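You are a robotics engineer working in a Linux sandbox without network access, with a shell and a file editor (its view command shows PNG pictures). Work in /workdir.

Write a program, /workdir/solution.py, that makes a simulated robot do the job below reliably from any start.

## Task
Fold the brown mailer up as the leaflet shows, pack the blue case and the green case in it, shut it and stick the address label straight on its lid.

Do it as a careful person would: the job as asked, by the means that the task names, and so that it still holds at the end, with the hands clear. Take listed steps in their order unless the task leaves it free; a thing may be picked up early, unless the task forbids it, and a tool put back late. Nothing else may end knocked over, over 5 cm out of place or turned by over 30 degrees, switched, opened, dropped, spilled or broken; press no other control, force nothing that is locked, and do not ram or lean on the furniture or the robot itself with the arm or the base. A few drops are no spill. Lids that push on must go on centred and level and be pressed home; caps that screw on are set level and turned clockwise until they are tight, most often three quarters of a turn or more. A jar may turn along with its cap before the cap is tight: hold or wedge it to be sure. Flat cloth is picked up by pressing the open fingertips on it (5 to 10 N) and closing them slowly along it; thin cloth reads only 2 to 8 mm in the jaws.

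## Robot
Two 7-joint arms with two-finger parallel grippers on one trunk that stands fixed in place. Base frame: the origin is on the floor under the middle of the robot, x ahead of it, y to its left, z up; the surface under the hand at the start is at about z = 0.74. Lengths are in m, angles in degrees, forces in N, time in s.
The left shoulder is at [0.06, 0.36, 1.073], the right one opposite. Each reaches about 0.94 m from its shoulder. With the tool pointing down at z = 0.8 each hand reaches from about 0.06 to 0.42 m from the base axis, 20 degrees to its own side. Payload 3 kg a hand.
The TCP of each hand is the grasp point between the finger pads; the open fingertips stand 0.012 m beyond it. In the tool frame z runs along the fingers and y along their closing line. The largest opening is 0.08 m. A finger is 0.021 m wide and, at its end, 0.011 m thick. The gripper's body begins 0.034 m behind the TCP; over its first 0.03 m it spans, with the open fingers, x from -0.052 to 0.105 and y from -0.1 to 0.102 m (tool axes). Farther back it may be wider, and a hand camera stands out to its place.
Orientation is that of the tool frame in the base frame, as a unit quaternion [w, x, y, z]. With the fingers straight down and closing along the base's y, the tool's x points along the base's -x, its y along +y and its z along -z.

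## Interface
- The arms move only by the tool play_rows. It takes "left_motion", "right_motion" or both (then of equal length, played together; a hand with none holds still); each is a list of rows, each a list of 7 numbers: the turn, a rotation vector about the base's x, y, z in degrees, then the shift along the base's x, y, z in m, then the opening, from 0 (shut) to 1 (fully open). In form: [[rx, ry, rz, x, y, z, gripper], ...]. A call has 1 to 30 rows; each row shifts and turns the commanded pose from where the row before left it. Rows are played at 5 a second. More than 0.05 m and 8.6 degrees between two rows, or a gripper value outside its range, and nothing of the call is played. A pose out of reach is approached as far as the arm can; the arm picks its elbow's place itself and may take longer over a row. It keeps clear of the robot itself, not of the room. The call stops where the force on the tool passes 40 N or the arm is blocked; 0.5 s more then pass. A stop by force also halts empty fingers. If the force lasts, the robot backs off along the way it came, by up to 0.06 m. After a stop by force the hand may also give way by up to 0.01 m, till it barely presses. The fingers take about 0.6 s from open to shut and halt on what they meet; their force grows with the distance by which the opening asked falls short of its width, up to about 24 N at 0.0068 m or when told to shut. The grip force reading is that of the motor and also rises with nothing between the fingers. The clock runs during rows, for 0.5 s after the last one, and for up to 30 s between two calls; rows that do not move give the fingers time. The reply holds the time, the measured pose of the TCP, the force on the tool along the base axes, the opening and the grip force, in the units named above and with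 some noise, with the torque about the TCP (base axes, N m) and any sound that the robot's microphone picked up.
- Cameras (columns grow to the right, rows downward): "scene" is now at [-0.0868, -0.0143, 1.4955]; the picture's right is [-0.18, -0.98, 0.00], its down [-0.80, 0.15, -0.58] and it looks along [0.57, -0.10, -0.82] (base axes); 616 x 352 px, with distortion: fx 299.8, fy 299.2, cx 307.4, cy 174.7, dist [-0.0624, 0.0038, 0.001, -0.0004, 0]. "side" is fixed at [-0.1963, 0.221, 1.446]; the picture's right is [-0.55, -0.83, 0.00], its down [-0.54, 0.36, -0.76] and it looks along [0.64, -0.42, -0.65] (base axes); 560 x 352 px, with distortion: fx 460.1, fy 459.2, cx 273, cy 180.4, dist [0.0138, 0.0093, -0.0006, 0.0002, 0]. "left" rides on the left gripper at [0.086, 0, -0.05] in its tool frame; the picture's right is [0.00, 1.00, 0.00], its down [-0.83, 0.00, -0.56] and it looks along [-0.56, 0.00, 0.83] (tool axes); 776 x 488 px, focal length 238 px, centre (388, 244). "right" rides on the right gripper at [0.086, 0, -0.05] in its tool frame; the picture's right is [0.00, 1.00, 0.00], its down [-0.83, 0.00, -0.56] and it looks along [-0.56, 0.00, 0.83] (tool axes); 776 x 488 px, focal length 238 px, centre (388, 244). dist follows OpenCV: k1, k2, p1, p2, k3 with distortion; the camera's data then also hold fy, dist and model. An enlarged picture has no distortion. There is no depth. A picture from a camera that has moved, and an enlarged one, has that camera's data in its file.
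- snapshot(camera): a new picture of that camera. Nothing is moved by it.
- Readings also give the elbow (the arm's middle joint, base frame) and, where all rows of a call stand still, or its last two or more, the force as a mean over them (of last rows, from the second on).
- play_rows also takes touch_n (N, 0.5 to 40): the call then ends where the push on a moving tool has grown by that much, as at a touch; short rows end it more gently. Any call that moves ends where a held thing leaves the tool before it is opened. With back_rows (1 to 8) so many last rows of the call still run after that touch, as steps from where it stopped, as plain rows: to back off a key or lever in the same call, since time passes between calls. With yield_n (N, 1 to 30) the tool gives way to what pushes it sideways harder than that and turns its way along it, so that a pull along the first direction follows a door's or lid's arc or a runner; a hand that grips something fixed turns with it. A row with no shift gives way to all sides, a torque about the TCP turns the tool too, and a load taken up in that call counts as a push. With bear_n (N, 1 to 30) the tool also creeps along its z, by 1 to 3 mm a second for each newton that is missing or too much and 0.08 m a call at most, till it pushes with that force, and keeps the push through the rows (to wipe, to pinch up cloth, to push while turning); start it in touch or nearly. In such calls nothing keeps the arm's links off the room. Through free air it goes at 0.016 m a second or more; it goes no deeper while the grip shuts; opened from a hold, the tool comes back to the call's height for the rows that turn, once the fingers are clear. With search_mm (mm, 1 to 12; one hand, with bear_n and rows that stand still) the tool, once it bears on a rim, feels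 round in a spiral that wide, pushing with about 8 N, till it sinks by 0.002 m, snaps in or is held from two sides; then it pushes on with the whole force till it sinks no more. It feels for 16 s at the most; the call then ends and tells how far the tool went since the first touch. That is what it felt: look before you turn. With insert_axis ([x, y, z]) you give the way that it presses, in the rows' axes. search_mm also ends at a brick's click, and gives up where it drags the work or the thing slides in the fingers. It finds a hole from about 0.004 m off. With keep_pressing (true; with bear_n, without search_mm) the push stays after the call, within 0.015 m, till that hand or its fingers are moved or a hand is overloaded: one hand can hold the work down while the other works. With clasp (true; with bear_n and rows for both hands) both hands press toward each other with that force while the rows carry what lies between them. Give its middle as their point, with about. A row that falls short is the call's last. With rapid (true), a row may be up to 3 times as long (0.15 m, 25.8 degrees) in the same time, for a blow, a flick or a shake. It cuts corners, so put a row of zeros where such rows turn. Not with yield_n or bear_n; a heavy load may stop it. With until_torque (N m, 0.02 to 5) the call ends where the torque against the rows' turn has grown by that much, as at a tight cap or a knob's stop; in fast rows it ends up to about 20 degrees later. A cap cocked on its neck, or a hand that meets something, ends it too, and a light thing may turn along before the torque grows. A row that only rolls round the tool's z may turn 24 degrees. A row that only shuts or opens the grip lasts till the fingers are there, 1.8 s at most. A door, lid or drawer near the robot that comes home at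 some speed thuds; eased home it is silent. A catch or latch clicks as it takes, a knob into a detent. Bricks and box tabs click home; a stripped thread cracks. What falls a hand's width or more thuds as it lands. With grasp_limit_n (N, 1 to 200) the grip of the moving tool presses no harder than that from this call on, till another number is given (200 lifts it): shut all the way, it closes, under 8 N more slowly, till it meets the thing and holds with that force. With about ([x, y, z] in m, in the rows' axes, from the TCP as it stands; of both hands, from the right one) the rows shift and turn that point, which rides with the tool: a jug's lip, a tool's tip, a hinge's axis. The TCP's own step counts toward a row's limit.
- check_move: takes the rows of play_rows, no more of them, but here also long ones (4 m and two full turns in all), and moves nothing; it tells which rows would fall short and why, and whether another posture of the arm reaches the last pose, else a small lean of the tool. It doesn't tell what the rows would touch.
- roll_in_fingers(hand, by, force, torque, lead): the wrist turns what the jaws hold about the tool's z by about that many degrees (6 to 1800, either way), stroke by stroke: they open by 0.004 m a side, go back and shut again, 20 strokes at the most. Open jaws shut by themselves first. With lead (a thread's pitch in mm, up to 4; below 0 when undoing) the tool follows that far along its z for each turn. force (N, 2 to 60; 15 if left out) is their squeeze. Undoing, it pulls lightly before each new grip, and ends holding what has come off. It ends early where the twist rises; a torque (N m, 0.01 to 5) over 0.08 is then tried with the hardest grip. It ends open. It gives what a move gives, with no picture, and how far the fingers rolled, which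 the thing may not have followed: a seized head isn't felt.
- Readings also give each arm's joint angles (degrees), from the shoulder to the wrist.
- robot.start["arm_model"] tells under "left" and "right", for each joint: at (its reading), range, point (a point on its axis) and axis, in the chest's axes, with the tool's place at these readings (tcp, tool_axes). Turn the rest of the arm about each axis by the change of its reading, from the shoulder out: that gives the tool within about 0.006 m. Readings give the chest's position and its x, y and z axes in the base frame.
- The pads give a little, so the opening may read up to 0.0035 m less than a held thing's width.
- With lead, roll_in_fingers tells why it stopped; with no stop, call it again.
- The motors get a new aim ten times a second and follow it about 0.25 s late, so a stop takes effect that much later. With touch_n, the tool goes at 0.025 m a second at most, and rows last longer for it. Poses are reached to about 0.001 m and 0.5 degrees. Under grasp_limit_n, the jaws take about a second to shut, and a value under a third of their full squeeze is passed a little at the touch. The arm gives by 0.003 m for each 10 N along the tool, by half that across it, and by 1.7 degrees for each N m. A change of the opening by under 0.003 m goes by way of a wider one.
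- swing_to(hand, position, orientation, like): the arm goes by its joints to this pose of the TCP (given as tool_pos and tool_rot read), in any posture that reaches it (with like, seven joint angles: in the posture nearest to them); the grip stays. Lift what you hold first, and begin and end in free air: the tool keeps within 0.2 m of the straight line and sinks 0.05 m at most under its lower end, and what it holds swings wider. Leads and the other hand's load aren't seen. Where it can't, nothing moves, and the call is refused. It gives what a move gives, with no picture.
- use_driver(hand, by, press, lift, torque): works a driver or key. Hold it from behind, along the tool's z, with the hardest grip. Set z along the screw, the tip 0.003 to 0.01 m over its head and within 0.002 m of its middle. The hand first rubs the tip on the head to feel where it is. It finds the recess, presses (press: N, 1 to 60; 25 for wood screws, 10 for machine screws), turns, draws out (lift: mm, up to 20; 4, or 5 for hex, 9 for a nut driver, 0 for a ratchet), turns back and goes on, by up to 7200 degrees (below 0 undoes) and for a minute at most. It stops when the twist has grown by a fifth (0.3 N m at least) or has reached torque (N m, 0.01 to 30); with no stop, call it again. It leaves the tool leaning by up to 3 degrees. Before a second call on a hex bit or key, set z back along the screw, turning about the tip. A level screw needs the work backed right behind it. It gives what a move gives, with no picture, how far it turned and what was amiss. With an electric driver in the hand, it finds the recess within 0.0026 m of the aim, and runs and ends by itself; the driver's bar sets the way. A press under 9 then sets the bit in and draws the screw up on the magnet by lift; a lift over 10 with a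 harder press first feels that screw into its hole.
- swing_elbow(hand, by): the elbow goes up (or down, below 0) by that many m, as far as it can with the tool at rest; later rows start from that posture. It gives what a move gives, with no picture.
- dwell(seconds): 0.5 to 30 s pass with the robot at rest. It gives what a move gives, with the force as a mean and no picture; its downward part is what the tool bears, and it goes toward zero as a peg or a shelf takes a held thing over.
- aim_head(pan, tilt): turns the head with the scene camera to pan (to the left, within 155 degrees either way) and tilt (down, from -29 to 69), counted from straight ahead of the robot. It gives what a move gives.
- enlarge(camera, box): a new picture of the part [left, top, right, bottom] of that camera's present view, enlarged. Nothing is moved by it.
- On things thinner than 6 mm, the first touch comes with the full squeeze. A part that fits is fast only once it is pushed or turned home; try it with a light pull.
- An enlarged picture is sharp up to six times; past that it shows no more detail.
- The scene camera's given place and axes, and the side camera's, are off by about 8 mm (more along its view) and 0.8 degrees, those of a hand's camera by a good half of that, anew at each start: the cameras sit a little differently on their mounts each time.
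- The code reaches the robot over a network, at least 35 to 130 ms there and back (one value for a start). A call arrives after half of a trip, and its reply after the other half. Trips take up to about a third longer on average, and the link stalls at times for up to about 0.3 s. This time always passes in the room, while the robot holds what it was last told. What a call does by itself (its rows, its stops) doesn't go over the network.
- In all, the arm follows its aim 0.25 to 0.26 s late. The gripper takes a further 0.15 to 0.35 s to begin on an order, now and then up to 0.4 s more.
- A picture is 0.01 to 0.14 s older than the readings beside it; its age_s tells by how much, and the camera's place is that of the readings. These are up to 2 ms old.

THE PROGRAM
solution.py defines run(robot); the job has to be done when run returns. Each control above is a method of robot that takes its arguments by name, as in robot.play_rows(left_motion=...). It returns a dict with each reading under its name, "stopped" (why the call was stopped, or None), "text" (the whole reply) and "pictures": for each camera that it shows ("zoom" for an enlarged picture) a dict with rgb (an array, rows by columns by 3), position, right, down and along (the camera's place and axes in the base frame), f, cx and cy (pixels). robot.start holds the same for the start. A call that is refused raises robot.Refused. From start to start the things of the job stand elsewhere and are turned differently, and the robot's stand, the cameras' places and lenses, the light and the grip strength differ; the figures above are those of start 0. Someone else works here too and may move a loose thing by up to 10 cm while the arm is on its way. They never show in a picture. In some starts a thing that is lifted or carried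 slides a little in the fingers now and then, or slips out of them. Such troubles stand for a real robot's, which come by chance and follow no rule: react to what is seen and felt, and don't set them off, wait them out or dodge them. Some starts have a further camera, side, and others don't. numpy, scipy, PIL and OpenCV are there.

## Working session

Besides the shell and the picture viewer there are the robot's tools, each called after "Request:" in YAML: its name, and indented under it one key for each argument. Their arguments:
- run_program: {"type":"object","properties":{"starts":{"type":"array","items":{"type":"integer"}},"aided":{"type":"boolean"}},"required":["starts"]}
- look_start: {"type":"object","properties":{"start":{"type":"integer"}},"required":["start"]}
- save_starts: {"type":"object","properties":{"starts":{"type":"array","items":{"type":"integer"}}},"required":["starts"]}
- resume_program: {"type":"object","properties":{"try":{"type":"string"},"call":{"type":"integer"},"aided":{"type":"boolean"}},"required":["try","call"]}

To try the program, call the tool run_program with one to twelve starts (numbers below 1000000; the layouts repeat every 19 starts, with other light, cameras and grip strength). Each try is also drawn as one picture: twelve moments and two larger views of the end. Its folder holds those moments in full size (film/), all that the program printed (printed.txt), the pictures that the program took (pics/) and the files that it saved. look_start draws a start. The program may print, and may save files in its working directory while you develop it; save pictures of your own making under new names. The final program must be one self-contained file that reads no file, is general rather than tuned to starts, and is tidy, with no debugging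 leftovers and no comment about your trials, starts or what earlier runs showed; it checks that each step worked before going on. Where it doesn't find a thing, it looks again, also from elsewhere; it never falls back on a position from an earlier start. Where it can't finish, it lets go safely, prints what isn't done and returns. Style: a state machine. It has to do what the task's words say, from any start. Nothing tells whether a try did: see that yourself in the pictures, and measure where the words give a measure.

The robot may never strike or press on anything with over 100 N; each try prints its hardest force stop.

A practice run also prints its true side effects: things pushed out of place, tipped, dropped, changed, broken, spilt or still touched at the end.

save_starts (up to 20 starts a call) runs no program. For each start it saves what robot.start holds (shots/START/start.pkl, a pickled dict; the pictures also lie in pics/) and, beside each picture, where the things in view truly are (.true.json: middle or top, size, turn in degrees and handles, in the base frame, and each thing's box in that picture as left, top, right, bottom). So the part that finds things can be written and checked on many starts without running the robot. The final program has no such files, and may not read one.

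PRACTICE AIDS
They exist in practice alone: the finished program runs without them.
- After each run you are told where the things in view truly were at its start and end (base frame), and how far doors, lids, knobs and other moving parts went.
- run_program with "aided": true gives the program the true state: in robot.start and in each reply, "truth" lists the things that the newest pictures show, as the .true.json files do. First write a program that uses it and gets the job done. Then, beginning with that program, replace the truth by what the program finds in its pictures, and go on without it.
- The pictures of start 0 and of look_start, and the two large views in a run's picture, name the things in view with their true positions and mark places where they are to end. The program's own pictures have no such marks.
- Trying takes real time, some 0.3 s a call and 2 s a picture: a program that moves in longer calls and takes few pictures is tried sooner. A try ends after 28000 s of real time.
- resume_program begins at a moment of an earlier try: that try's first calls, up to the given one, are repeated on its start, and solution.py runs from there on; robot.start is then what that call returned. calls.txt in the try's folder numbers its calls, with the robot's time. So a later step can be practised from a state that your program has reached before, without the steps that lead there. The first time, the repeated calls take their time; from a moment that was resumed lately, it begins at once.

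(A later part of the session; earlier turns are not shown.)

```bash
cd /workdir/dev; cat job.py
```

```text
# ---------------------------------------------------------------- the job

class Bench:
    """Where there is room for each stage of the work, reckoned from the mat's front right corner (m).

    The leaflet stands behind the mat, a wall and the feeder to its right, and tall fixtures beside its front left corner.
    """

    def __init__(self, front, right, label):
        near = max(0.36, np.clip(0.5, front + 0.04, front + 0.06))
        easy = max(near, 0.47)
        feeder = label.point((0, 50, 0))[1] + 0.06 * (abs(cos(label.yaw)) + abs(sin(label.yaw)))

        def place(x, from_right, yaw=-90):
            return Site(vec(x, right + from_right, TABLE), yaw)

        self.wall = right - 0.015
        self.turning = place(max(near, front + 0.085), np.interp(near, [0.36, 0.43], [0.53, 0.48]))
        self.walls = place(near, max(feeder - right + 0.23, np.interp(near, [0.36, 0.43, 0.5, 0.55], [0.55, 0.48, 0.48, 0.43])),
                           np.interp(near, [0.5, 0.55], [-90, -98]))
        nearer = max(0, near - front - 0.074)
        self.overhang = place(near - nearer, max(feeder + 0.23, self.walls.origin[1] - 1.8 * max(0, nearer - 0.02)) - right, self.walls.yaw)
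        self.ends = {"right": place(easy, np.clip(feeder - right + 0.335, 0.48, 0.555)), "left": place(easy, 0.47)}
        self.slots = [place(easy + behind, 0.755, 90) for behind in (0.155, 0.235)]
        self.fixtures = np.array([place(front + behind, 0.879).origin for behind in np.linspace(0.06, 0.13, 4)])

    def room(self, pose):
        """The gap between an upright hand and the tall fixtures, in mm."""
        outline = [(0, y, 0) for y in np.linspace(-0.09, 0.09, 7)] + [(x, 0, 0) for x in (-0.03, 0.03, 0.06, 0.09)]
        return np.linalg.norm((pose.p + outline @ pose.R.T)[:, None, :2] - self.fixtures[:, :2], axis=2).min() / MM - 33


class State(Enum):
    SURVEY = "finding the things"
    CLEAR = "clearing the cases off the work place"
    ARRANGE = "drawing the blank's front wall over the bench's edge"
    FRONT_FLAP = "raising the front wall"
    PLACE = "pushing the blank to its place"
    TUCK_FLAP = "raising the tuck flap"
    BACK_WALL = "standing the back wall up"
    FRONT_WALL = "standing the front wall up"
    RIGHT_EARS = "folding the right ears in"
    RIGHT_FLAP = "raising the right side"
    NUDGE = "setting the back wall upright"
    RIGHT_WALL = "rolling the right side in"
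    TRIM = "keeping the back wall upright"
    LEFT_EARS = "folding the left ears in"
    LEFT_FLAP = "raising the left side"
    LEFT_WALL = "rolling the left side in"
    PACK = "packing the cases"
    LEFT_WING = "folding the lid's left wing"
    RIGHT_WING = "folding the lid's right wing"
    SQUARE = "setting the front wall upright"
    TUCK = "creasing the tuck"
    SHUT = "shutting the lid"
    HOME = "pressing the lid home"
    LABEL = "sticking the label on"
    PRESS = "pressing the label down"
    DONE = "done"


class Job:
    """Each state does one step and checks it. It returns the state to go to, or None for the next one."""

    ATTEMPTS = 6
    VIEWPOINTS = ((0.50, 0.26, 8, -4), (0.38, 0.40, -8, 4), (0.56, 0.34, 0, 0))  # of the hands (m) and the head (degrees)

    def __init__(self, robot):
        self.robot, self.hands = robot, Hands(robot)
        self.eyes = Eyes(robot, self.hands)
        left, right = self.left, self.right = [Worker(self.hands, self.eyes, hand) for hand in HANDS]
        self.troubles = Trouble, robot.Refused
        self.viewpoints = cycle(self.VIEWPOINTS)
        self.bench = self.label = None
        self.packed = []
        self.attempt = 0
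        self.steps = {
            State.SURVEY: self.survey, State.CLEAR: self.clear, State.ARRANGE: lambda: self.arrange(self.bench.overhang, 9),
            State.FRONT_FLAP: self.raise_front, State.PLACE: lambda: self.arrange(self.bench.walls, 25), State.TUCK_FLAP: self.raise_tuck,
            State.BACK_WALL: self.stand_back_wall, State.FRONT_WALL: self.stand_front_wall,
            State.RIGHT_EARS: partial(self.fold_ears, right), State.RIGHT_FLAP: partial(self.raise_side, right), State.NUDGE: self.nudge,
            State.RIGHT_WALL: partial(self.roll_side, right), State.TRIM: self.trim,
            State.LEFT_EARS: partial(self.fold_ears, left), State.LEFT_FLAP: partial(self.raise_side, left),
            State.LEFT_WALL: partial(self.roll_side, left),
            State.PACK: self.pack, State.LEFT_WING: partial(self.fold_wing, left), State.RIGHT_WING: partial(self.fold_wing, right),
            State.SQUARE: self.square, State.TUCK: self.crease_tuck, State.SHUT: self.shut, State.HOME: self.press_home,
            State.LABEL: self.stick_label, State.PRESS: self.press_label}

    def run(self, state=State.SURVEY):
        order, entered = list(State), []
        while state is not State.DONE and entered.count(state) < self.ATTEMPTS:
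            entered.append(state)
            self.attempt = entered.count(state)
            try:
                state = self.steps[state]() or order[order.index(state) + 1]
                self.eyes.settle()
            except self.troubles as trouble:
                print(f"Trouble {state.value}: {trouble}")
                with suppress(*self.troubles):
                    self.recover(trouble)
        self.withdraw()
        left_over = [step.value for step in order[order.index(state):-1]]
        print("Not done: " + "; ".join(left_over) if left_over else "The mailer is folded, packed, shut and labelled.")

    def recover(self, trouble):
        for worker in (self.left, self.right):
            if not worker.holding:
                worker.draw_off()
        if isinstance(trouble, Lost):
            self.look_elsewhere()

    def look_elsewhere(self):
        ahead, aside, *head = next(self.viewpoints)
        self.left.rest(ahead, aside)
        self.right.rest(ahead, aside)
        self.eyes.turn_head(*head)
        if self.bench:
            self.eyes.recover_mailer()

    def withdraw(self):
        for worker in (self.left, self.right):
            try:
                worker.rest()
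            except self.troubles:
                with suppress(*self.troubles):
                    worker.draw_off()

    def expect(self, name, least):
        self.eyes.check_mailer()
        if self.eyes.angles[name] < least:
            raise Trouble(f"the {name} stands at only {self.eyes.angles[name]:.0f} degrees")

    def by_attempt(self, *choices):
        return choices[(self.attempt - 1) % len(choices)]

    def steady(self, worker, part=None):
        """Has the other hand hold the mailer for this one: by that part, or else the left hand by its flap and the right by its wall."""
        holder, usual = (self.left, "flap") if worker is self.right else (self.right, "wall")
        worker.let_go()
        if holder.holding == "base":
            worker.rest()
        holder.hold(part or usual)

    # ---- making room

    def survey(self):
        if self.attempt == 1:
            self.left.rest()
            self.right.rest()
        self.eyes.survey()
        self.bench = Bench(*self.eyes.mat * MM, self.eyes.label)
        self.hands.arms["right"].wall = self.bench.wall

    def take_case(self, colour, offsets, goal):
        """Takes the case in a grip that leaves the hand room and lets it go on to the goal. Returns the grip's offset."""
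        with suppress(Lost):
            self.eyes.find_case(colour)
        case, arm = self.eyes.cases[colour], self.hands.arms["left"]

        def way(heading, offset):
            pose, later = (site.grip((offset, 0, z), DOWN, OUTWARD, 0) for site, z in ((Site(case.origin, heading), 3), (goal, 50)))
            return [self.left.overhead(pose), pose, later, self.left.overhead(later)]

        def find():
            seen = self.eyes.find_case(colour)
            return Site(seen.origin, heading + wrap(seen.yaw - heading, 180))

        grips = [(heading, offset) for heading in (case.yaw, case.yaw + 180) for offset in offsets]
        for heading, offset in sorted(grips, key=lambda grip: abs(grip[1]) / 20 - min(self.bench.room(way(*grip)[1]), 20) - 2 * sin(grip[0])):
            if arm.postures(way(heading, offset)):
                self.left.take_case(Site(case.origin, heading), find, offset, way(heading, offset)[2])
                return offset
        raise Trouble(f"the {colour} case is out of reach")

    def clear(self):
        def distance(colour, slot):
            return np.linalg.norm(self.eyes.cases[colour].origin - slot.origin)

        def waiting():
            return [colour for colour in CASES if min(distance(colour, slot) for slot in self.bench.slots) > 12 * MM]

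        def room(move):
            colour, slot = move
            other = self.eyes.cases[CASES[colour == CASES[0]]]
            return min(np.linalg.norm(other.point((x, 0, 0)) - slot.point((y, 0, 0))) for x in (-23, 23) for y in (-23, 0, 23))

        for _ in CASES:
            if waiting():
                colour, slot = max(((colour, slot) for colour in waiting() for slot in self.bench.slots), key=room)
                self.left.park_case(slot, self.take_case(colour, (0, -36, 36), slot))
                self.eyes.cases[colour] = slot
                self.eyes.find_case(colour)
        if waiting():
            raise Trouble("a case is not where it was put")

    def arrange(self, goal, within):
        """Drags and turns the blank to that site, within so many mm."""
        self.eyes.check_mailer()
        for _ in range(10):
            by = wrap(goal.yaw - self.eyes.site.yaw)
            shift = (self.bench.turning if abs(by) > 35 else goal).point(MIDDLE) - self.eyes.site.point(MIDDLE)
            if abs(shift[0]) < within * MM and abs(shift[1]) < max(12, within) * MM and abs(by) < 3 + within / 9:
                return
            for worker in (self.left, self.right):
                if worker.holding or worker is self.left and np.linalg.norm(shift) > 60 * MM:
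                    worker.rest()
            if np.linalg.norm(shift) > 60 * MM:
                ahead = np.clip(0.45 - self.eyes.site.point(MIDDLE)[0] - shift[0] / 2, 0, 0.07)
                drag(self.hands, self.eyes, {self.right: vec(ahead, 0, 0) - unit(shift) * 30 * MM}, shift / DRAGGED, 0)
            else:
                by = np.clip(by / DRAGGED, -80, 80)
                apart = turn(UP, -by / 2) @ vec(0, 0.105, 0)
                drag(self.hands, self.eyes, {self.right: -apart, self.left: apart}, shift / DRAGGED, by)
        raise Trouble("the blank does not come to its place")

    def make_room(self, worker):
        """Draws the mailer by its left flap to where this hand has room at its end."""
        goal = self.bench.ends[worker.hand]
        for _ in range(3):
            shift = goal.origin - self.eyes.site.origin
            if abs(shift[0]) < 20 * MM and -20 * MM < shift[1] * worker.side < 8 * MM and abs(wrap(goal.yaw - self.eyes.site.yaw)) < 7:
                return
            self.left.let_go()
            self.right.rest()
            self.left.draw(goal)

    # ---- folding

    def lifter(self):
        """The hand that has room to raise the front wall and the tuck; the other one pins the base down."""
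        lifter, holder = (self.left, self.right) if self.bench.walls.origin[0] < 0.4 else (self.right, self.left)
        if holder.holding != "base":
            lifter.rest()
        holder.hold("base")
        return lifter

    def raise_front(self):
        lifter = self.lifter()
        if np.linalg.norm(self.eyes.site.origin - self.bench.overhang.origin) > 25 * MM:
            return State.ARRANGE
        lifter.raise_flap(FRONT_WALL, self.by_attempt(7, 9, 5.5, 12))
        self.expect("front wall", 22)

    def raise_tuck(self):
        """At first the lid rises with the tuck; each lift weakens the tuck's crease, till it takes the whole bend."""
        for newtons in self.by_attempt((5, 6.5, 6.5), (4, 8, 5)):
            self.lifter().raise_flap(TUCK_FLAP, newtons)
            self.eyes.check_mailer()
            if self.eyes.angles["tuck flap"] > 22:
                return
        raise Trouble("the tuck flap did not stay up")

    def stand_back_wall(self):
        self.steady(self.right)
        if self.eyes.angles["back wall"] < 50:
            if self.eyes.angles["tuck flap"] < 16:
                return State.TUCK_FLAP
            self.right.draw_back_wall()
            self.expect("back wall", 50)
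        self.right.crease_wall(1)
        self.expect("back wall", 72)

    def stand_front_wall(self):
        self.make_room(self.right)
        self.steady(self.right)
        self.right.crease_wall(-1)
        self.expect("front wall", 72)

    def fold_ears(self, worker):
        self.make_room(worker)
        for end, name in ((-1, "front ear"), (1, "back ear")):
            if self.eyes.angles[f"{worker.hand} {name}"] < 70:
                self.steady(worker)
                worker.fold_ear(end)
                self.expect(f"{worker.hand} {name}", 70)

    def raise_side(self, worker):
        self.steady(worker)
        for again in (False, True):
            worker.raise_flap(SIDE_FLAP, *self.by_attempt((4, GENTLE), (5, GENTLE), (4, BRISK)), coax=again or worker is self.left)
            self.eyes.check_mailer()
            if sum(worker.side_angles()) > 24:
                return
        raise Trouble("the side flap did not stay up")

    def nudge(self):
        """The first side catches both walls by their ears, so these have to be nearly upright then."""
        self.steady(self.right)
        self.right.nudge_back_wall()
        self.expect("back wall", 76 if self.attempt < 3 else 60)

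    def roll_side(self, worker):
        self.steady(worker)
        clicked = worker.roll_side()
        self.eyes.check_mailer()
        if not clicked and sum(worker.side_angles()) < 255:
            raise Trouble("the tab did not click home")

    def trim(self):
        if self.eyes.angles["back wall"] < 80:
            self.nudge()

    # ---- packing, shutting, labelling

    def pack(self):
        def in_box():
            return self.eyes.share_in_box(colour) > 0.65

        for colour in CASES[len(self.packed):]:
            self.steady(self.left)
            if self.attempt == 1 or not in_box():
                self.take_case(colour, (0,), self.left.site)
                self.left.pack_case()
                if not in_box():
                    raise Trouble(f"the {colour} case is not in the box")
            self.packed.append(colour)

    def fold_wing(self, worker):
        self.steady(worker, "wall's front" if worker is self.right else "wall")
        worker.fold_wing()
        self.expect(f"{worker.hand} lid wing", 86 if self.attempt < 3 else 75)

    def square(self):
        """Only an upright front wall holds the tuck."""
        if self.eyes.angles["front wall"] < 82:
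            self.steady(self.right, "wall's edge")
            self.right.square_front_wall()
            self.expect("front wall", 80 if self.attempt < 3 else 0)

    def crease_tuck(self):
        self.steady(self.right, "wall's edge")
        self.right.crease_tuck()
        self.expect("tuck flap", 35)

    def shut(self):
        self.steady(self.right, "wall's edge")
        if self.eyes.slopes()[1] < 150:
            if self.eyes.slopes()[1] > 118:
                self.right.reopen_lid()
            self.right.tuck_in(*self.right.tip_lid())
            self.expect("lid", 150 - self.eyes.slopes()[0])

    def press_home(self):
        self.steady(self.right, "wall's edge")
        self.right.press_lid()
        self.eyes.check_mailer()
        if self.eyes.slopes()[1] < 150:
            return State.SHUT
        if self.eyes.slopes()[1] < 172:
            raise Trouble("the lid does not go home")

    def stick_label(self):
        self.left.rest()
        if self.attempt > 1:
            with suppress(Lost):
                self.label = self.eyes.find_stuck_label()
        if not self.label:
            self.right.lay_label(self.right.take_label(self.eyes.find_label))
            self.right.rest()
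            self.label = self.eyes.find_stuck_label()

    def press_label(self):
        self.right.press_label(self.label)
        self.right.rest()
        self.label = self.eyes.find_stuck_label()
        if self.eyes.slopes()[1] < 168:
            return State.SHUT


def run(robot):
    Job(robot).run()
```

```bash
cd /workdir/dev; cat shape.py sight.py
```

```text
# ---------------------------------------------------------------- the mailer (mm; x along the base, y toward the lid)

CARD = 3.0
HINGE_Z = CARD / 2
WALL_Y = 45.6        # front and back creases
WALL = 58.0          # height of the walls
RIM_Z = WALL + CARD
EAR_X = 80.0
SIDE_X = 83.2        # creases of the outer side walls
FLAP_X = 204.5       # ends of the side flaps
LID = 87.6
WING_X = 72.0
TUCK_Y = WALL_Y + WALL + LID
TUCK = 50.8
MIDDLE = (0, 30, 0)  # the flat blank needs least room when it turns about this point

LABEL_X = 19.0       # the label's place on the lid
LABEL_THIRD = 22.0   # the label bends at its thirds
FEEDER_Z = 75.0


@dataclass
class Flap:
    """A flap of the flat blank: a point of its crease, where it points, its length, and the angles that raising it leaves."""
    crease: np.ndarray
    outward: np.ndarray
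    length: float
    raised: dict

    def at(self, out, up):
        return self.crease + self.outward * out + UP * up


FRONT_WALL = Flap(vec(60, -WALL_Y, 0), FRONT, WALL, {"front wall": 35})
TUCK_FLAP = Flap(vec(37, TUCK_Y, 0), BACK, TUCK, {"tuck flap": 38, "lid": 0, "back wall": 0})
SIDE_FLAP = Flap(vec(FLAP_X - 60, 0, 0), OUTWARD, 63, {"outer wall": 0, "wall top": 15, "inner wall": 20})
SIDE_PARTS = tuple(SIDE_FLAP.raised)
CASES = ("blue", "green")
CASE_SIZE = (98.0, 52.0, 16.0)


# ---------------------------------------------------------------- seeing (mm; heights from the table)

def on_table(p):
    return (np.asarray(p) - UP * TABLE) / MM


def oblong(left, right, front, back):
    return [(left, front), (right, front), (right, back), (left, back)]


def block(xs, ys, zs):
    return np.array(list(product(xs, ys, zs)), float)


class Model:
    """Convex panels joined by creases. Its state is x, y, yaw and the angle of each crease.

    A panel is given by its name, its parent's name, the way that it points, its crease's distance that way and its outline.
    """

    def __init__(self, panels, low, high, spacing):
        self.names = [name for name, *_ in panels]
        self.parents = [self.names.index(parent or name) for name, parent, *_ in panels]
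        self.axes = np.array([np.cross(outward, UP) if parent else UP for _, parent, outward, *_ in panels])
        self.pivots = np.array([outward * distance + UP * HINGE_Z for _, _, outward, distance, _ in panels])
        self.carried = np.eye(len(panels), dtype=bool)
        for panel, parent in enumerate(self.parents):
            self.carried[panel] |= self.carried[parent]
        self.corners = [np.array([(x, y, z) for z in (low, high) for x, y in outline]) for *_, outline in panels]
        edges = []
        for panel, corners in enumerate(self.corners):
            for face in np.split(corners, 2):
                for a, b in zip(face, np.roll(face, 1, axis=0)):
                    count = int(np.ceil(np.linalg.norm(b - a) / 5))
                    edges += [(panel, *a + (b - a) * (step + 0.5) / count, *unit(b - a)) for step in range(count)]
        self.edges = np.array(edges)
        grid = block(np.arange(-15, 16) * spacing, np.arange(-15, 17) * spacing, [high])
        within = np.array([[cv2.pointPolygonTest(np.float32(outline), at[:2], True) for *_, outline in panels] for at in grid])
        depth = within.max(1) / spacing
        self.faces, self.surround = np.column_stack([within.argmax(1), grid])[depth > 0.1], grid[(depth < -0.6) & (depth > -1.6)]

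    def frames(self, state):
        turns, shifts = [], []
        for parent, pivot, step in zip(self.parents, self.pivots, Rotation.from_rotvec(self.axes * state[2:, None], degrees=True).as_matrix()):
            R, t = (turns[parent], shifts[parent]) if turns else (np.eye(3), vec(*state[:2], 0))
            turns.append(R @ step)
            shifts.append(t + R @ (pivot - step @ pivot))
        return np.array(turns), np.array(shifts)

    def solids(self, state):
        return [corners @ R.T + t for corners, R, t in zip(self.corners, *self.frames(state))]

    def surface(self, state):
        turns, shifts = self.frames(state)
        panel = self.faces[:, 0].astype(int)
        return np.einsum("nij,nj->ni", turns[panel], self.faces[:, 1:]) + shifts[panel]

    def outline(self, state):
        """Points on the panels' edges, the edges' directions, and how the points move with the state."""
        turns, shifts = self.frames(state)
        panel = self.edges[:, 0].astype(int)
        points = np.einsum("nij,nj->ni", turns[panel], self.edges[:, 1:4]) + shifts[panel]
        levers = points[:, None] - (np.einsum("nij,nj->ni", turns, self.pivots) + shifts)
        swings = np.radians(np.cross(np.einsum("nij,nj->ni", turns, self.axes), levers)) * self.carried[panel, :, None]
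        return (points, np.einsum("nij,nj->ni", turns[panel], self.edges[:, 4:]),
                np.concatenate([np.broadcast_to(np.eye(3)[:2], (len(points), 2, 3)), swings], axis=1))


def mailer_model():
    corner = [(47.5 + 20 * cos(a), TUCK_Y + TUCK - 20 + 20 * sin(a)) for a in (0, 30, 60, 90)]
    panels = [("base", None, BACK, 0, oblong(-SIDE_X, SIDE_X, -WALL_Y, WALL_Y)),
              ("front wall", "base", FRONT, WALL_Y, oblong(-EAR_X, EAR_X, -WALL_Y - WALL, -WALL_Y)),
              ("back wall", "base", BACK, WALL_Y, oblong(-EAR_X, EAR_X, WALL_Y, WALL_Y + WALL)),
              ("lid", "back wall", BACK, WALL_Y + WALL, oblong(-WING_X, WING_X, WALL_Y + WALL, TUCK_Y)),
              ("tuck flap", "lid", BACK, TUCK_Y, [(-67.5, TUCK_Y), (67.5, TUCK_Y)] + corner + [(-x, y) for x, y in corner[::-1]])]
    ear = [(EAR_X, 49), (121, 49), (121, 86), (97, 101.5), (EAR_X, 101.5)]
    for hand, side in zip(HANDS, (-1, 1)):
        for name, parent, outline in (("front ear", "front wall", [(x, -y) for x, y in ear]), ("back ear", "back wall", ear),
                                      ("outer wall", "base", oblong(SIDE_X, 141.3, -46.5, 46.5)),
                                      ("wall top", f"{hand} outer wall", oblong(141.3, 148, -42.5, 42.5)),
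                                      ("inner wall", f"{hand} wall top", [(148, -42.3), (FLAP_X, -39.5), (FLAP_X, 39.5), (148, 42.3)]),
                                      ("lid wing", "lid", [(WING_X, 106), (88, 111), (103, 121), (114, 132), (121, 143), (121, 167), (WING_X, 184)])):
            panels.append((f"{hand} {name}", parent, OUTWARD * side, outline[0][0], [(x * side, y) for x, y in outline]))
    return Model(panels, 0, CARD, 22)


def slab(length, width, low, high):
    return Model([("slab", None, BACK, 0, oblong(-length / 2, length / 2, -width / 2, width / 2))], low, high, width / 7)


def robot_solids(hands, camera):
    """Convex solids that cover both arms with some room to spare, but for the camera itself."""
    ball = block(*[(-1, 0, 1)] * 3)
    ball = np.array([1.08 * unit(way) for way in ball if way.any()])
    solids = []
    for hand, arm in hands.arms.items():
        pose, half = hands.measured(hand), hands.width(hand) / 2
        parts = [block((-24, 24), (-106, 106), (-33, -112)), block((-55, 0), (-45, 45), (-44, -86))]
        if hand != camera:
            parts += [block((0, 92), (-14, 14), (-72, -112)), block((76, 116), (-22, 22), (-48, -90))]
        for side in (-1, 1):
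            tip, knee, root = (block((-13, 13), side * (half + vec(*ys)), [z]) for ys, z in (((-3, 15), 15), ((-3, 17), -6), ((-3, 30), -23)))
            parts += [np.vstack([tip, knee]), np.vstack([knee, root, root - UP * 14])]
        solids += [on_table(pose.p) + part @ pose.R.T for part in parts]
        centres = on_table(arm.balls(hands.joints(hand))).reshape(-1, 7, 3)
        solids += [np.vstack([rod[0] + ball * (radius + 10), rod[-1] + ball * (radius + 10)]) for rod, radius in zip(centres[:-2], arm.radii[::7] / MM)][:None if hand != camera else -2]
    return solids


class View:
    """One picture. `shade` is above zero where it shows the colour that is looked for, and `evidence` tells how surely."""

    NEAR = 4.0

    def __init__(self, camera, picture, error, robot):
        self.camera, self.picture = camera, picture
        self.rgb = cv2.GaussianBlur(picture["rgb"].astype(np.float32), (0, 0), 0.8)
        self.f, self.centre = picture["f"], vec(picture["cx"], picture["cy"]) - 0.5
        if "dist" in picture:
            self.rgb = cv2.undistort(self.rgb, np.array([[self.f, 0, self.centre[0]], [0, self.f, self.centre[1]], UP]), vec(*picture["dist"]))
        self.size = np.array(self.rgb.shape[1::-1])
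        self.correct(error)
        self.robot_depth = np.full(self.size[::-1], 1e4, np.float32)
        depths = [max(self.NEAR, self.inward(solid)[:, 2].min()) for solid in robot]
        for index in np.argsort(depths)[::-1]:
            self.fill(self.robot_depth, robot[index], depths[index])
        self.shade = self.evidence = None

    def correct(self, error):
        """`error` is the camera's shift (mm) and turn (degrees) on its mount, in its own axes."""
        given = np.array([self.picture[axis] for axis in ("right", "down", "along")]).T
        self.position = on_table(self.picture["position"]) + given @ error[:3]
        self.axes = given @ Rotation.from_rotvec(error[3:], degrees=True).as_matrix()

    def inward(self, points):
        return (points - self.position) @ self.axes

    def pixels(self, inward):
        depth = inward[..., 2:]
        return np.where(depth > self.NEAR / 2, inward[..., :2] * self.f / np.maximum(depth, 1) + self.centre, -1e4)

    @staticmethod
    def read(image, pixels, outside=0.0):
        flat = np.clip(pixels, -3e4, 3e4).astype(np.float32).reshape(-1, pixels.shape[-2], 2)
        return cv2.remap(image, flat, None, cv2.INTER_LINEAR, borderValue=outside).reshape(pixels.shape[:-1] + image.shape[2:])

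    def at(self, image, points, outside=0.0):
        return self.read(image, self.pixels(self.inward(points)), outside)

    def fill(self, image, solid, value):
        inward = self.inward(solid)
        ahead = inward[:, 2] > self.NEAR
        if not ahead.any():
            return
        if not ahead.all():
            a, b = inward[ahead, None], inward[~ahead]
            inward = np.vstack([a[:, 0], (a + (b - a) * (a[..., 2:] - self.NEAR) / (a - b)[..., 2:]).reshape(-1, 3)])
        pixels = inward[:, :2] * self.f / inward[:, 2:] + self.centre
        if (pixels.max(0) > 0).all() and (pixels.min(0) < self.size).all():
            cv2.fillConvexPoly(image, cv2.convexHull((pixels * 8).astype(np.int32)), float(value), shift=3)

    def silhouette(self, solids):
        mask = np.zeros(self.size[::-1], np.uint8)
        for solid in solids:
            self.fill(mask, solid, 1)
        return mask

    def look_for(self, shade, scale):
        """What the robot may hide is no evidence against a thing."""
        self.shade = shade
        evidence = np.tanh(shade / scale)
        self.evidence = np.where(self.robot_depth < 1e4, np.maximum(evidence, 0), evidence)

    def support(self, solids):
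        """By how many pixels the picture speaks for these solids."""
        mask = self.silhouette(solids)
        return cv2.mean(self.evidence, mask)[0] * cv2.countNonZero(mask)

    def misses(self, solids, points, directions, reach):
        """Seeks the thing's rim in the picture, within `reach` mm of each point on the solids' silhouette.

        Returns the points in sight, their way to the rim in mm (NaN without one), its uncertainty, and its direction in the camera's axes.
        """
        inward = self.inward(points)
        pixels, rays = self.pixels(inward), inward / np.maximum(inward[:, 2:], 1)
        ways = np.cross(rays, directions @ self.axes)
        lengths = np.linalg.norm(ways[:, :2], axis=1)
        normals = ways[:, :2] / (lengths[:, None] + 1e-9)
        mask = self.silhouette(solids).astype(np.float32)
        before, behind = (self.read(mask, pixels + normals * side, 0.5) for side in (1.6, -1.6))
        chosen = np.flatnonzero((abs(before - behind) > 0.8) & (lengths > 0.2) & (inward[:, 2] > 20))
        if not chosen.size:
            return chosen, vec(), vec(), np.zeros((0, 3))
        sign = np.sign(behind - before)[chosen, None]
        normals, ways, depth = normals[chosen] * sign, ways[chosen] * sign, inward[chosen, 2]
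        pixel = depth / self.f * lengths[chosen] / np.linalg.norm(ways, axis=1)
        parts = np.linspace(-1, 1, 41)
        span = np.maximum(reach / pixel, 3)[:, None, None]
        line = pixels[chosen, None] + normals[:, None] * span * parts[:, None]
        step = normals[:, None] * np.maximum(span / 20, 1.3)
        crossing = (self.read(self.evidence, line - 1.5 * step) > 0.15) & (self.read(self.evidence, line + 1.5 * step) < 0.01)
        contrast = (self.read(self.shade, line - step) - self.read(self.shade, line + step)) * crossing * np.exp(-parts ** 2)
        best = np.arange(len(chosen)), contrast.argmax(1)
        rim = (line + 1.5 * step)[best]
        found = (contrast[best] > 0) & (self.read(self.shade, rim) < 0)
        free = self.read(self.robot_depth, np.where(found[:, None], rim, pixels[chosen])) > depth + 5
        misses = np.where(found, parts[best[1]] * span.ravel() * pixel, np.nan)
        return chosen[free], misses[free], np.hypot(0.7, 0.7 * pixel[free]), (ways / np.linalg.norm(ways, axis=1)[:, None])[free]


@dataclass
class Fit:
    state: np.ndarray
    errors: np.ndarray      # of the cameras
    covariance: np.ndarray  # of the state and the errors
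    matched: float          # the share of the rim in sight that is where the state puts it


class Cameras:
    """Fits models to pictures, and learns from the fits how each camera sits on its mount."""

    NAMES = ("left", "right", "scene")
    SPREAD = vec(*[4, 4, 9, 0.35, 0.35, 0.35] * 2, 7, 7, 20, 0.7, 0.7, 0.7)
    SHARE = 0.08  # neighbouring points of a rim are not independent

    def __init__(self):
        self.errors, self.covariance = np.zeros(18), np.diag(self.SPREAD ** 2)

    def columns(self, camera):
        return 6 * self.NAMES.index(camera) + np.arange(6)

    def fit(self, views, model, state, spread, reaches=(24, 16, 12, 8, 5, 3.5, 3)):
        """Refines a state, which is expected to be right within `spread`."""
        size = len(state)
        prior = guess = np.r_[state, self.errors]
        known = block_diag(np.diag(1 / spread ** 2), np.linalg.inv(self.covariance))
        for reach in reaches:
            solids, (points, directions, motion) = model.solids(guess[:size]), model.outline(guess[:size])
            rows = []
            for view in views:
                columns = size + self.columns(view.camera)
                view.correct(guess[columns])
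                found, misses, noise, ways = view.misses(solids, points, directions, reach)
                slopes = np.zeros((len(found), len(guess)))
                slopes[:, :size] = np.einsum("nki,ni->nk", motion[found], ways @ view.axes.T)
                slopes[:, columns] = -np.hstack([ways, np.radians(np.cross(view.inward(points[found]), ways))])
                rows.append((slopes, misses, noise))
            slopes, misses, noise = map(np.concatenate, zip(*rows))
            matched = np.sum(abs(misses) < 1 + 1.5 * noise) / (len(misses) + 10)
            slopes, misses, noise = (values[np.isfinite(misses)] for values in (slopes, misses, noise))
            step = np.zeros(len(guess))
            for width in (reach / 2, reach / 4, reach / 6):
                weights = self.SHARE / (noise ** 2 + (reach / 8) ** 2) / (1 + (misses - slopes @ step) ** 2 / (width ** 2 + noise ** 2))
                information = known + slopes.T * weights @ slopes
                step = np.linalg.solve(information, slopes.T @ (weights * misses) + known @ (prior - guess))
            guess = guess + step
        self.correct(views)
        return Fit(guess[:size], guess[size:], np.linalg.inv(information), matched)

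    def correct(self, views):
        for view in views:
            view.correct(self.errors[self.columns(view.camera)])

    def learn(self, fit):
        self.errors, self.covariance = fit.errors, fit.covariance[-18:, -18:] + np.diag((self.SPREAD / 60) ** 2)


def search(views, xs, ys, yaws, inside, outside=None):
    """The x, y and yaw at which the points `inside` best show the colour looked for and the points `outside` don't, and how well."""
    places = block(xs, ys, [0]).astype(np.float32)[:, None]

    def score(points, yaw):
        turned = (points @ turn(UP, yaw).T).astype(np.float32)
        return sum(view.at(view.evidence, places + turned).mean(1) for view in views) / len(views)

    scores = np.array([score(inside, yaw) - (0 if outside is None else score(outside, yaw)) for yaw in yaws])
    yaw, place = np.unravel_index(scores.argmax(), scores.shape)
    return vec(*places[place, 0, :2], yaws[yaw]), scores.max()
```

```bash
cd /workdir/dev; cat eyes.py; cat dbg.py
```

```text
CHAINS = [("front wall",), ("back wall", "lid", "tuck flap")] + [
    tuple(f"{hand} {part}" for part in parts) for hand in HANDS
    for parts in (("front ear",), ("back ear",), ("outer wall", "wall top", "inner wall"), ("lid wing",))]


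def around(value, reach, step):
    return value + np.arange(-reach, reach + step / 2, step)


def site_of(state):
    return Site(vec(*state[:2] * MM, TABLE), wrap(state[2]))


class Eyes:
    """Finds the things in the pictures and keeps track of the mailer's place and folds."""

    MAT = vec(408, 800)
    MAILER = mailer_model()
    CASE = slab(*CASE_SIZE[:2], 0, CASE_SIZE[2])
    FED_LABEL, STUCK_LABEL = (slab(50, 3 * LABEL_THIRD, z, z) for z in (FEEDER_Z, RIM_Z))

    def __init__(self, robot, hands):
        self.robot, self.hands = robot, hands
        self.cameras = Cameras()
        self.scene = None
        self.balance = {camera: np.ones(3, np.float32) for camera in Cameras.NAMES}
        self.mat = self.site = self.label = None
        self.cases = {}
        self.angles = dict.fromkeys(self.MAILER.names[1:], 0.0)
        self.bent = set()
        self.ranges = {}

    # ---- pictures

    def picture(self, camera, about, radius):
        """A hand camera's picture, or the scene camera's enlarged about a point."""
        if camera != "scene" or about is None:
            return self.robot.snapshot(camera=camera)["pictures"][camera]
        inward = self.scene.inward(about)
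        half = self.scene.size / self.scene.size[0] * self.scene.f * radius / inward[2]
        middle = np.clip(self.scene.pixels(inward), 20, self.scene.size - 20)
        box = np.r_[np.maximum(middle - half, 0), np.minimum(middle + half, self.scene.size)]
        return self.robot.enlarge(camera="scene", box=box.astype(int).tolist())["pictures"]["zoom"]

    def views(self, cameras, about=None, radius=320):
        views = [View(camera, self.picture(camera, about, radius), self.cameras.errors[self.cameras.columns(camera)], robot_solids(self.hands, camera))
                 for camera in cameras]
        for view in views:
            view.rgb *= self.balance[view.camera]
        return views

    def turn_head(self, left, down):
        """Turns the head by that much from where it looked at the start."""
        pan, tilt = self.robot.start["head pan, tilt"]
        self.robot.aim_head(pan=pan + left, tilt=min(68, tilt + down))
        self.scene, = self.views(["scene"])

    @staticmethod
    def look_for(views, colour):
        for view in views:
            red, green, blue = cv2.split(view.rgb + 4)
            if colour == "brown":
                view.look_for(red - 1.43 * blue, 0.09 * blue + 2)
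                continue
            shade = np.minimum(blue - 1.5 * red, 3 * (blue - green)) if colour == "blue" else np.minimum(green - 1.57 * red, 3 * (green - blue))
            outlines, _ = cv2.findContours((shade > 0).astype(np.uint8), cv2.RETR_EXTERNAL, cv2.CHAIN_APPROX_SIMPLE)
            printed = cv2.erode(cv2.drawContours(np.zeros(shade.shape, np.uint8), outlines, -1, 1, cv2.FILLED), None) > 0
            view.look_for(np.where(printed, np.maximum(shade, 8), shade), 0.09 * red + 2)

    # ---- the work place

    def find_mat(self, view):
        """The grey mat's front right corner, by the step to the bench's warmer colour."""
        xs, ys = np.arange(80, 1100, 4.0), np.arange(-750, 520, 4.0)
        table = block(xs, ys, [0]).reshape(len(xs), len(ys), 3)
        rgb = cv2.GaussianBlur(view.at(view.rgb, table), (0, 0), 0.6) + 4
        warmth = np.log(rgb[..., 0] / rgb[..., 2])
        deep, long = (self.MAT / 4).astype(int)
        rows, columns, step = len(xs) - deep, len(ys) - long, np.float32([[1, 0, 0, 0, -1]])
        front, back, right, left = (cv2.boxFilter(np.exp(-((cv2.filter2D(warmth, -1, kernel) - 0.17) / 0.1) ** 2), -1, size, anchor=(0, 0))
                                    for kernel, size in ((step.T, (long, 1)), (-step.T, (long, 1)), (step, (1, deep)), (-step, (1, deep))))
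        score = front[:rows, :columns] + back[deep:, :columns] + right[:rows, :columns] + left[:rows, long:]
        if score.max() < 1:
            raise Lost("the mat is not in sight")
        row, column = np.unravel_index(score.argmax(), score.shape)
        self.mat = vec(xs[row], ys[column])

    def over_mat(self, step, margin):
        return [np.arange(start + margin, start + size - margin, step) for start, size in zip(self.mat, self.MAT)]

    def take_balance(self, views):
        """Scales each camera's colours so that the mat is grey."""
        mat = block(*self.over_mat(10, 20), [0])
        for view in views:
            rgb = view.at(view.rgb, mat)[view.at(view.robot_depth, mat) > 9e3] + 1
            if len(rgb) < 100:
                raise Lost(f"the {view.camera} camera does not see the mat")
            ratios = rgb[:, 1:2] / rgb
            warmth = np.log(ratios[:, 2] / ratios[:, 0])
            gains = np.median(ratios[warmth < np.percentile(warmth, 25) + 0.1], axis=0)
            view.rgb *= gains
            self.balance[view.camera] *= gains

    def survey(self):
        """Finds the mat, the flat blank, the cases and the label."""
        views = self.views(Cameras.NAMES)
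        self.scene = views[-1]
        self.find_mat(self.scene)
        self.take_balance(views)
        self.look_for(views, "brown")
        self.site = site_of(search(views, *self.over_mat(16, 30), np.arange(0, 360, 8), self.MAILER.faces[:, 1:], self.MAILER.surround)[0])
        self.fit_mailer(views)
        self.find_mat(self.scene)
        for colour in CASES:
            self.fit_case(views, colour, self.over_mat(10, -100))
        self.fit_fed_label(views)

    # ---- the mailer

    def state(self, site, angles):
        return vec(*site.origin[:2] / MM, site.yaw, *angles.values())

    def foresee(self, goals, mishaps=()):
        """Tells to which angles creases are being bent, and where a mishap may leave them. Until `settle`, each look weighs all between."""
        for name, angle in [*goals.items(), *dict(mishaps).items()]:
            passed = (*self.ranges.get(name, ()), self.angles[name], angle)
            self.ranges[name] = min(passed), max(passed)
            self.bent.add(name)
        self.angles.update(goals)

    def foresee_move(self, about, shift, by):
        """Tells that the mailer was turned about that point and shifted."""
        origin = about + shift + turn(UP, by) @ (self.site.origin - about)
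        self.site = Site(vec(*origin[:2], TABLE), wrap(self.site.yaw + by))

    def settle(self):
        self.ranges = {}

    def likeliest_folds(self, views, site):
        """Tries the foreseen creases at all angles on their way, those of the same flap together."""
        def candidates(name):
            low, high = self.ranges[name]
            return [self.angles[name], *(angle for angle in np.linspace(low, high, 1 + int(np.ceil((high - low) / 15))) if abs(angle - self.angles[name]) > 7)]

        def support(trial):
            solids = self.MAILER.solids(self.state(site, {**angles, **trial}))
            changes = [abs(angle - self.angles[name]) for name, angle in trial.items()]
            return sum(view.support(solids) for view in views) - 2 * sum(changes) - 120 * any(changes)

        angles = dict(self.angles)
        for chain in CHAINS:
            names = [name for name in chain if name in self.ranges]
            if names:
                angles.update(max((dict(zip(names, choice)) for choice in product(*map(candidates, names))), key=support))
        return angles

    def fit_from(self, views, site):
        spread = vec(20, 20, 8, *[8 if name in self.ranges else 3 if name in self.bent else 0.4 for name in self.angles])
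        for _ in range(3):
            state = self.state(site, self.likeliest_folds(views, site))
            fit = self.cameras.fit(views, self.MAILER, state, spread)
            site = site_of(fit.state)
            if not self.ranges or abs(fit.state - state)[:3].max() < 1.5:
                break
        return fit

    def fit_mailer(self, views):
        """Follows the mailer from where it was last; if that doesn't fit the pictures, seeks it farther off."""
        fit = self.fit_from(views, self.site)
        if fit.matched < 0.7:
            x, y, yaw = self.state(self.site, {})
            surface = self.MAILER.surface(self.state(site_of(np.zeros(3)), self.angles))
            place, _ = search(views, around(x, 140, 10), around(y, 140, 10), around(yaw, 84, 6), surface)
            fit = max(fit, self.fit_from(views, site_of(place)), key=lambda fit: fit.matched)
        if fit.matched < 0.45:
            raise Lost("the mailer is not seen as it should be")
        if fit.matched > 0.88:
            self.cameras.learn(fit)
            self.cameras.correct(views)
        self.site = site_of(fit.state)
        self.angles = {name: angle if name in self.bent else 0.0 for name, angle in zip(self.angles, fit.state[3:])}

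    def check_mailer(self):
        views = self.views(Cameras.NAMES, on_table(self.site.point((0, 30, 50))))
        self.look_for(views, "brown")
        self.fit_mailer(views)
        return views

    def recover_mailer(self):
        """Looks for the mailer; if it isn't seen as expected, tries other angles for all creases that were ever bent."""
        try:
            self.check_mailer()
        except Lost:
            for change in (-45, 30):
                self.foresee({}, {name: self.angles[name] + change for name in self.bent})
            self.check_mailer()

    def slopes(self):
        return self.angles["back wall"], self.angles["back wall"] + self.angles["lid"]

    # ---- cases and label

    def fit_case(self, views, colour, region):
        self.look_for(views, colour)
        place, score = search(views, *region, np.arange(0, 180, 15), self.CASE.faces[::2, 1:], 1.15 * self.CASE.surround - UP * 10)
        fit = self.cameras.fit(views, self.CASE, place, vec(20, 20, 15), (16, 10, 6, 4, 3))
        if score * len(views) < 1 or fit.matched < 0.3:
            raise Lost(f"the {colour} case is not in sight")
        self.cases[colour] = site_of(fit.state)

    def find_case(self, colour):
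        """Seeks a case near where it was last, then all over the mat."""
        last = on_table(self.cases[colour].origin)
        try:
            self.fit_case(self.views(("left", "scene"), last), colour, [around(value, 120, 10) for value in last[:2]])
        except Lost:
            self.fit_case(self.views(Cameras.NAMES), colour, self.over_mat(10, -100))
        return self.cases[colour]

    def share_in_box(self, colour):
        """How much of a case's top shows that colour inside the box, in the camera that sees most of it."""
        views = self.check_mailer()
        self.look_for(views, colour)
        x, y, yaw = self.state(self.site, {})
        top = self.CASE.faces[:, 1:] * 0.85 + UP * (CARD + 2.4)
        return max(search([view], around(x, 16, 4), around(y, 16, 4), [yaw], top + UP * below)[1] for view in views for below in (0, CASE_SIZE[2]))

    def fit_label(self, views, model, xs, ys, yaws, around_it):
        """Finds the label as a patch that is brighter than the points around it, then its rim by a level just under its own brightness."""
        papers = []
        for view in views:
            line = 3 * view.f / np.linalg.norm(view.position - vec(xs.mean(), ys.mean(), FEEDER_Z))
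            papers.append(cv2.morphologyEx(view.rgb[..., 2] + 4, cv2.MORPH_CLOSE, np.ones([2 * int(line) + 1] * 2)))
            view.evidence = np.where(view.robot_depth < 1e4, 0, np.log(papers[-1] / np.median(papers[-1])))
        place, _ = search(views, xs, ys, yaws, model.faces[:, 1:], around_it)
        for view, paper in zip(views, papers):
            level = np.percentile(view.at(paper, model.surface(place), 255), 70)
            view.look_for(paper - 0.86 * level, 0.05 * level)
        fit = self.cameras.fit(views, model, place, vec(12, 12, 10), (10, 7, 5, 3, 3))
        if fit.matched < 0.3:
            raise Lost("the label is not in sight")
        return site_of(fit.state)

    def fit_fed_label(self, views):
        feeder = np.vstack([block((-40, -20, 0, 20, 40), (50, 65, 80), [FEEDER_Z]), self.FED_LABEL.surround])
        self.label = self.fit_label(views, self.FED_LABEL, self.over_mat(6, -60)[0], self.mat[1] + np.arange(0, 330, 6), np.arange(-160, -15, 10), feeder)

    def find_label(self):
        self.fit_fed_label(self.views(("right", "scene"), on_table(self.label.point((0, 0, FEEDER_Z))), 200))
        return self.label

    def label_place(self):
        return Site(self.site.point((LABEL_X, WALL * cos(self.angles["back wall"]), 0)), self.site.yaw)

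    def find_stuck_label(self):
        views = self.check_mailer()
        x, y, yaw = self.state(self.label_place(), {})
        return self.fit_label(views, self.STUCK_LABEL, around(x, 24, 3), around(y, 40, 4), around(yaw, 20, 5), block((-36, 36), (-25, 0, 25), [RIM_Z]))


import sys,pickle,builtins,copy,time,traceback
np.set_printoptions(precision=1,suppress=True,linewidth=220)
class D: log=None; state=''; looks=[]; n=0; pics=[]; told={}; T=[]; PEEK={}; E=None
def log(*a):
    D.log=D.log or open('log.txt','w'); builtins.print(*a,file=D.log,flush=True)
def print(*a):
    log('PRINT',*a)
    if not str(a[0]).startswith('Trouble'): builtins.print(str(a[0])[:60])
def short(n): return {'lid':'lid','tuck flap':'tuck'}.get(n,''.join(w[0] for w in n.split()))
def angs(A): return ' '.join('%s=%.0f'%(short(k),v) for k,v in A.items() if abs(v)>2)
def parts(T): return {t['name'][13:]:t for t in T if t['name'].startswith('brown mailer')}
class Spy:
    def __init__(s,r): s.r=r; s.start=r.start; s.Refused=r.Refused; s.last=r.start
    def __getattr__(s,n):
        def f(**k):
            D.n+=1; fr=sys._getframe(1); names=[]
            while fr and fr.f_code.co_name!='run':
                if fr.f_code.co_name not in('move','move_both','play','swing_to','<lambda>','<listcomp>'): names.append('%s:%d'%(fr.f_code.co_name,fr.f_lineno))
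                fr=fr.f_back
            try: r=getattr(s.r,n)(**k)
            except s.r.Refused as e: log(D.n,n,names[:2],'REFUSED',str(e)[:300]); raise
            if n in('snapshot','enlarge'): D.pics.append((D.n,next(iter(r['pictures'])))); D.T=D.T+(r.get('truth') or []); return r
            s.last=r; S=getattr(D.E,'site',None) or Site(vec(0,0,.74),0); t='%d t%.0f %s'%(D.n,r['clock'],'<'.join(names[:2]))
            for h in HANDS:
                if h+'_motion' in k or k.get('hand')==h or r['stopped']:
                    t+=' %s p%s F%s w%.1f'%(h[0].upper(),'[%.0f %.0f %.1f]'%tuple(S.local(np.array(r[h+'_tool_pos']))),S.components(np.array(r[h+'_force'])).round().astype(int),r[h+'_gripper_width']*1000)
                    if n=='swing_to' or r['stopped'] or r[h+'_joint angles'][3]>163: t+=' q%s'%np.round(r[h+'_joint angles']).astype(int)
            extra=[l[:260] for l in r['text'].split('\n') if l and not l.startswith(('clock','left_','right_','chest','head','truth'))]
            extra=[l for l in extra if r['stopped'] or any(w in l for w in('heard','reach','short','meet','itself','lean','hardest','touch'))]
            log(t,*extra)
            who=names[0].split(':')[0] if names else ''
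            if who in D.PEEK and 'truth' in s.start and n=='play_rows' and (who!='raise_flap' or 'bear_n' in k and D.state!='FRONT_FLAP'):
                D.n+=1; N=parts(s.r.snapshot(camera='left' if 'left_motion' in k else 'right').get('truth') or [])
                log('  PEEK #%d'%D.n,' '.join('%s=%s'%(short(k),N[k]['now']) for k in N if short(k) in D.PEEK[who].split()),'at %s %.1f'%(S.local(vec(*N['']['centre'])),wrap(N['']['yaw']-S.yaw)) if '' in N else '')
            return r
        return f
def watch(name):
    f=getattr(Eyes,name)
    def g(s,*a):
        top=not getattr(D,'inside',0); D.inside=getattr(D,'inside',0)+1; out=None; t0=time.process_time(); by=sys._getframe(1).f_code.co_name; by=sys._getframe(2).f_code.co_name if by in('look','find','in_box') else by
        if top: D.pics=[]; D.T=[]; D.fits=[]; before=pickle.loads(pickle.dumps(dict(site=s.site and (s.site.origin,s.site.yaw),angles=s.angles,ranges=s.ranges,bent=s.bent,errors=s.cameras.errors,cov=s.cameras.covariance,balance=s.balance,mat=s.mat,cases={k:(v.origin,v.yaw) for k,v in s.cases.items()},label=s.label and (s.label.origin,s.label.yaw))))
        try: out=f(s,*a); return out
        except Trouble as e: out='LOST'; raise
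        finally:
            D.inside-=1
            if top:
                D.looks.append(dict(kind=name,args=a,state=D.state,by=by,n=D.n,pics=D.pics,truth=D.T,before=before,reply={k:v for k,v in s.hands.reply.items() if k not in('pictures','truth','text')}))
                t='   %s %d #%d m%s cpu%.1f'%({'check_mailer':'look'}.get(name,name),len(D.looks)-1,D.n,'/'.join('%.2f'%m for m in D.fits[-3:]),time.process_time()-t0)
                if isinstance(out,str): t+=' LOST'
                N=parts(D.T); D.err=''
                if s.site and name not in('find_case','find_label'):
                    t+=' @%.0f %.0f %.1f %s'%(*s.site.origin[:2]*1000,s.site.yaw,angs(s.angles))
                    if '' in N: e=np.r_[-s.site.local(vec(*N['']['centre']))[:2],wrap(s.site.yaw-N['']['yaw'])]; D.err+=' e%s'%e if abs(e).max()>1.6 else ''; D.err+=' tilt%d'%N['']['tilt'] if N['']['tilt']>1 else ''
                    D.err+=''.join(' %s:%s'%(short(k),v['now']) for k,v in N.items() if 'now' in v and abs(v['now']-s.angles[k])>5)
                    if D.err: t+=' TRUE'+D.err
                if isinstance(out,Site):
                    c=[x for x in D.T if x['name']==('case' if name=='find_case' else 'address label')]; t+=' %s %s %.1f'%(a[:1],out.origin[:2]*1000,out.yaw)
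                    if c: c=min(c,key=lambda x:np.linalg.norm(x['centre'][:2]-out.origin[:2])); t+=' err %s %.1f z%.0f tilt%s'%(out.origin[:2]*1000-vec(*c['centre'][:2])*1000,wrap(out.yaw-c['yaw'],180),c['centre'][2]*1000-740,c['tilt'])
                    if name=='find_stuck_label': print('label on lid %s %.1f'%(s.site.local(out.origin)[:2],wrap(out.yaw-s.site.yaw,180)))
                if name=='share_in_box' and not isinstance(out,str): t+=' %s %.2f %s'%(a[0],out,{(*s.site.local(vec(*x['centre'])).round().astype(int).tolist(),round(wrap(x['yaw']-s.site.yaw,180)),x['tilt']) for x in D.T if x['name']=='case'})
                if name=='survey': t+=' mat %s'%s.mat
                log(t)
    setattr(Eyes,name,g)
for _n in('survey','check_mailer','find_case','find_label','find_stuck_label','share_in_box'): watch(_n)
_fit=Cameras.fit
def fit(*a,**k): r=_fit(*a,**k); D.fits.append(r.matched); return r
Cameras.fit=fit
def run(robot):
    if 'arm_model' not in robot.start: robot.start['arm_model']=MODEL
    job=Job(Spy(robot)); D.E=job.eyes; D.model=robot.start['arm_model']
    def told(state,f):
        def g():
            D.state=state.name; log('=====',state.name,'call',D.n); D.err=''
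            try: return f()
            finally:
                A=job.eyes.angles; S=job.eyes.site; new={k:v for k,v in A.items() if abs(v-D.told.get(k,0))>4}; D.told.update(new)
                log('PRINT %s t%.0f #%d'%(state.name,job.hands.reply['clock'],D.n),'@%.0f %.0f %.0f'%(*S.origin[:2]*1000,S.yaw) if S else '',' '.join('%s=%.0f'%(short(k),v) for k,v in new.items()),'TRUE'+D.err if D.err else '')
                pickle.dump(dict(looks=D.looks,model=D.model),open('looks.pkl','wb'))
        return g
    job.steps={k:told(k,f) for k,f in job.steps.items()}
    first=tweak(job)
    try:
        if first is not False: job.run(*[first] if first else [])
    except Exception: log('PRINT CRASH',traceback.format_exc()); raise
def tweak(job): pass
```

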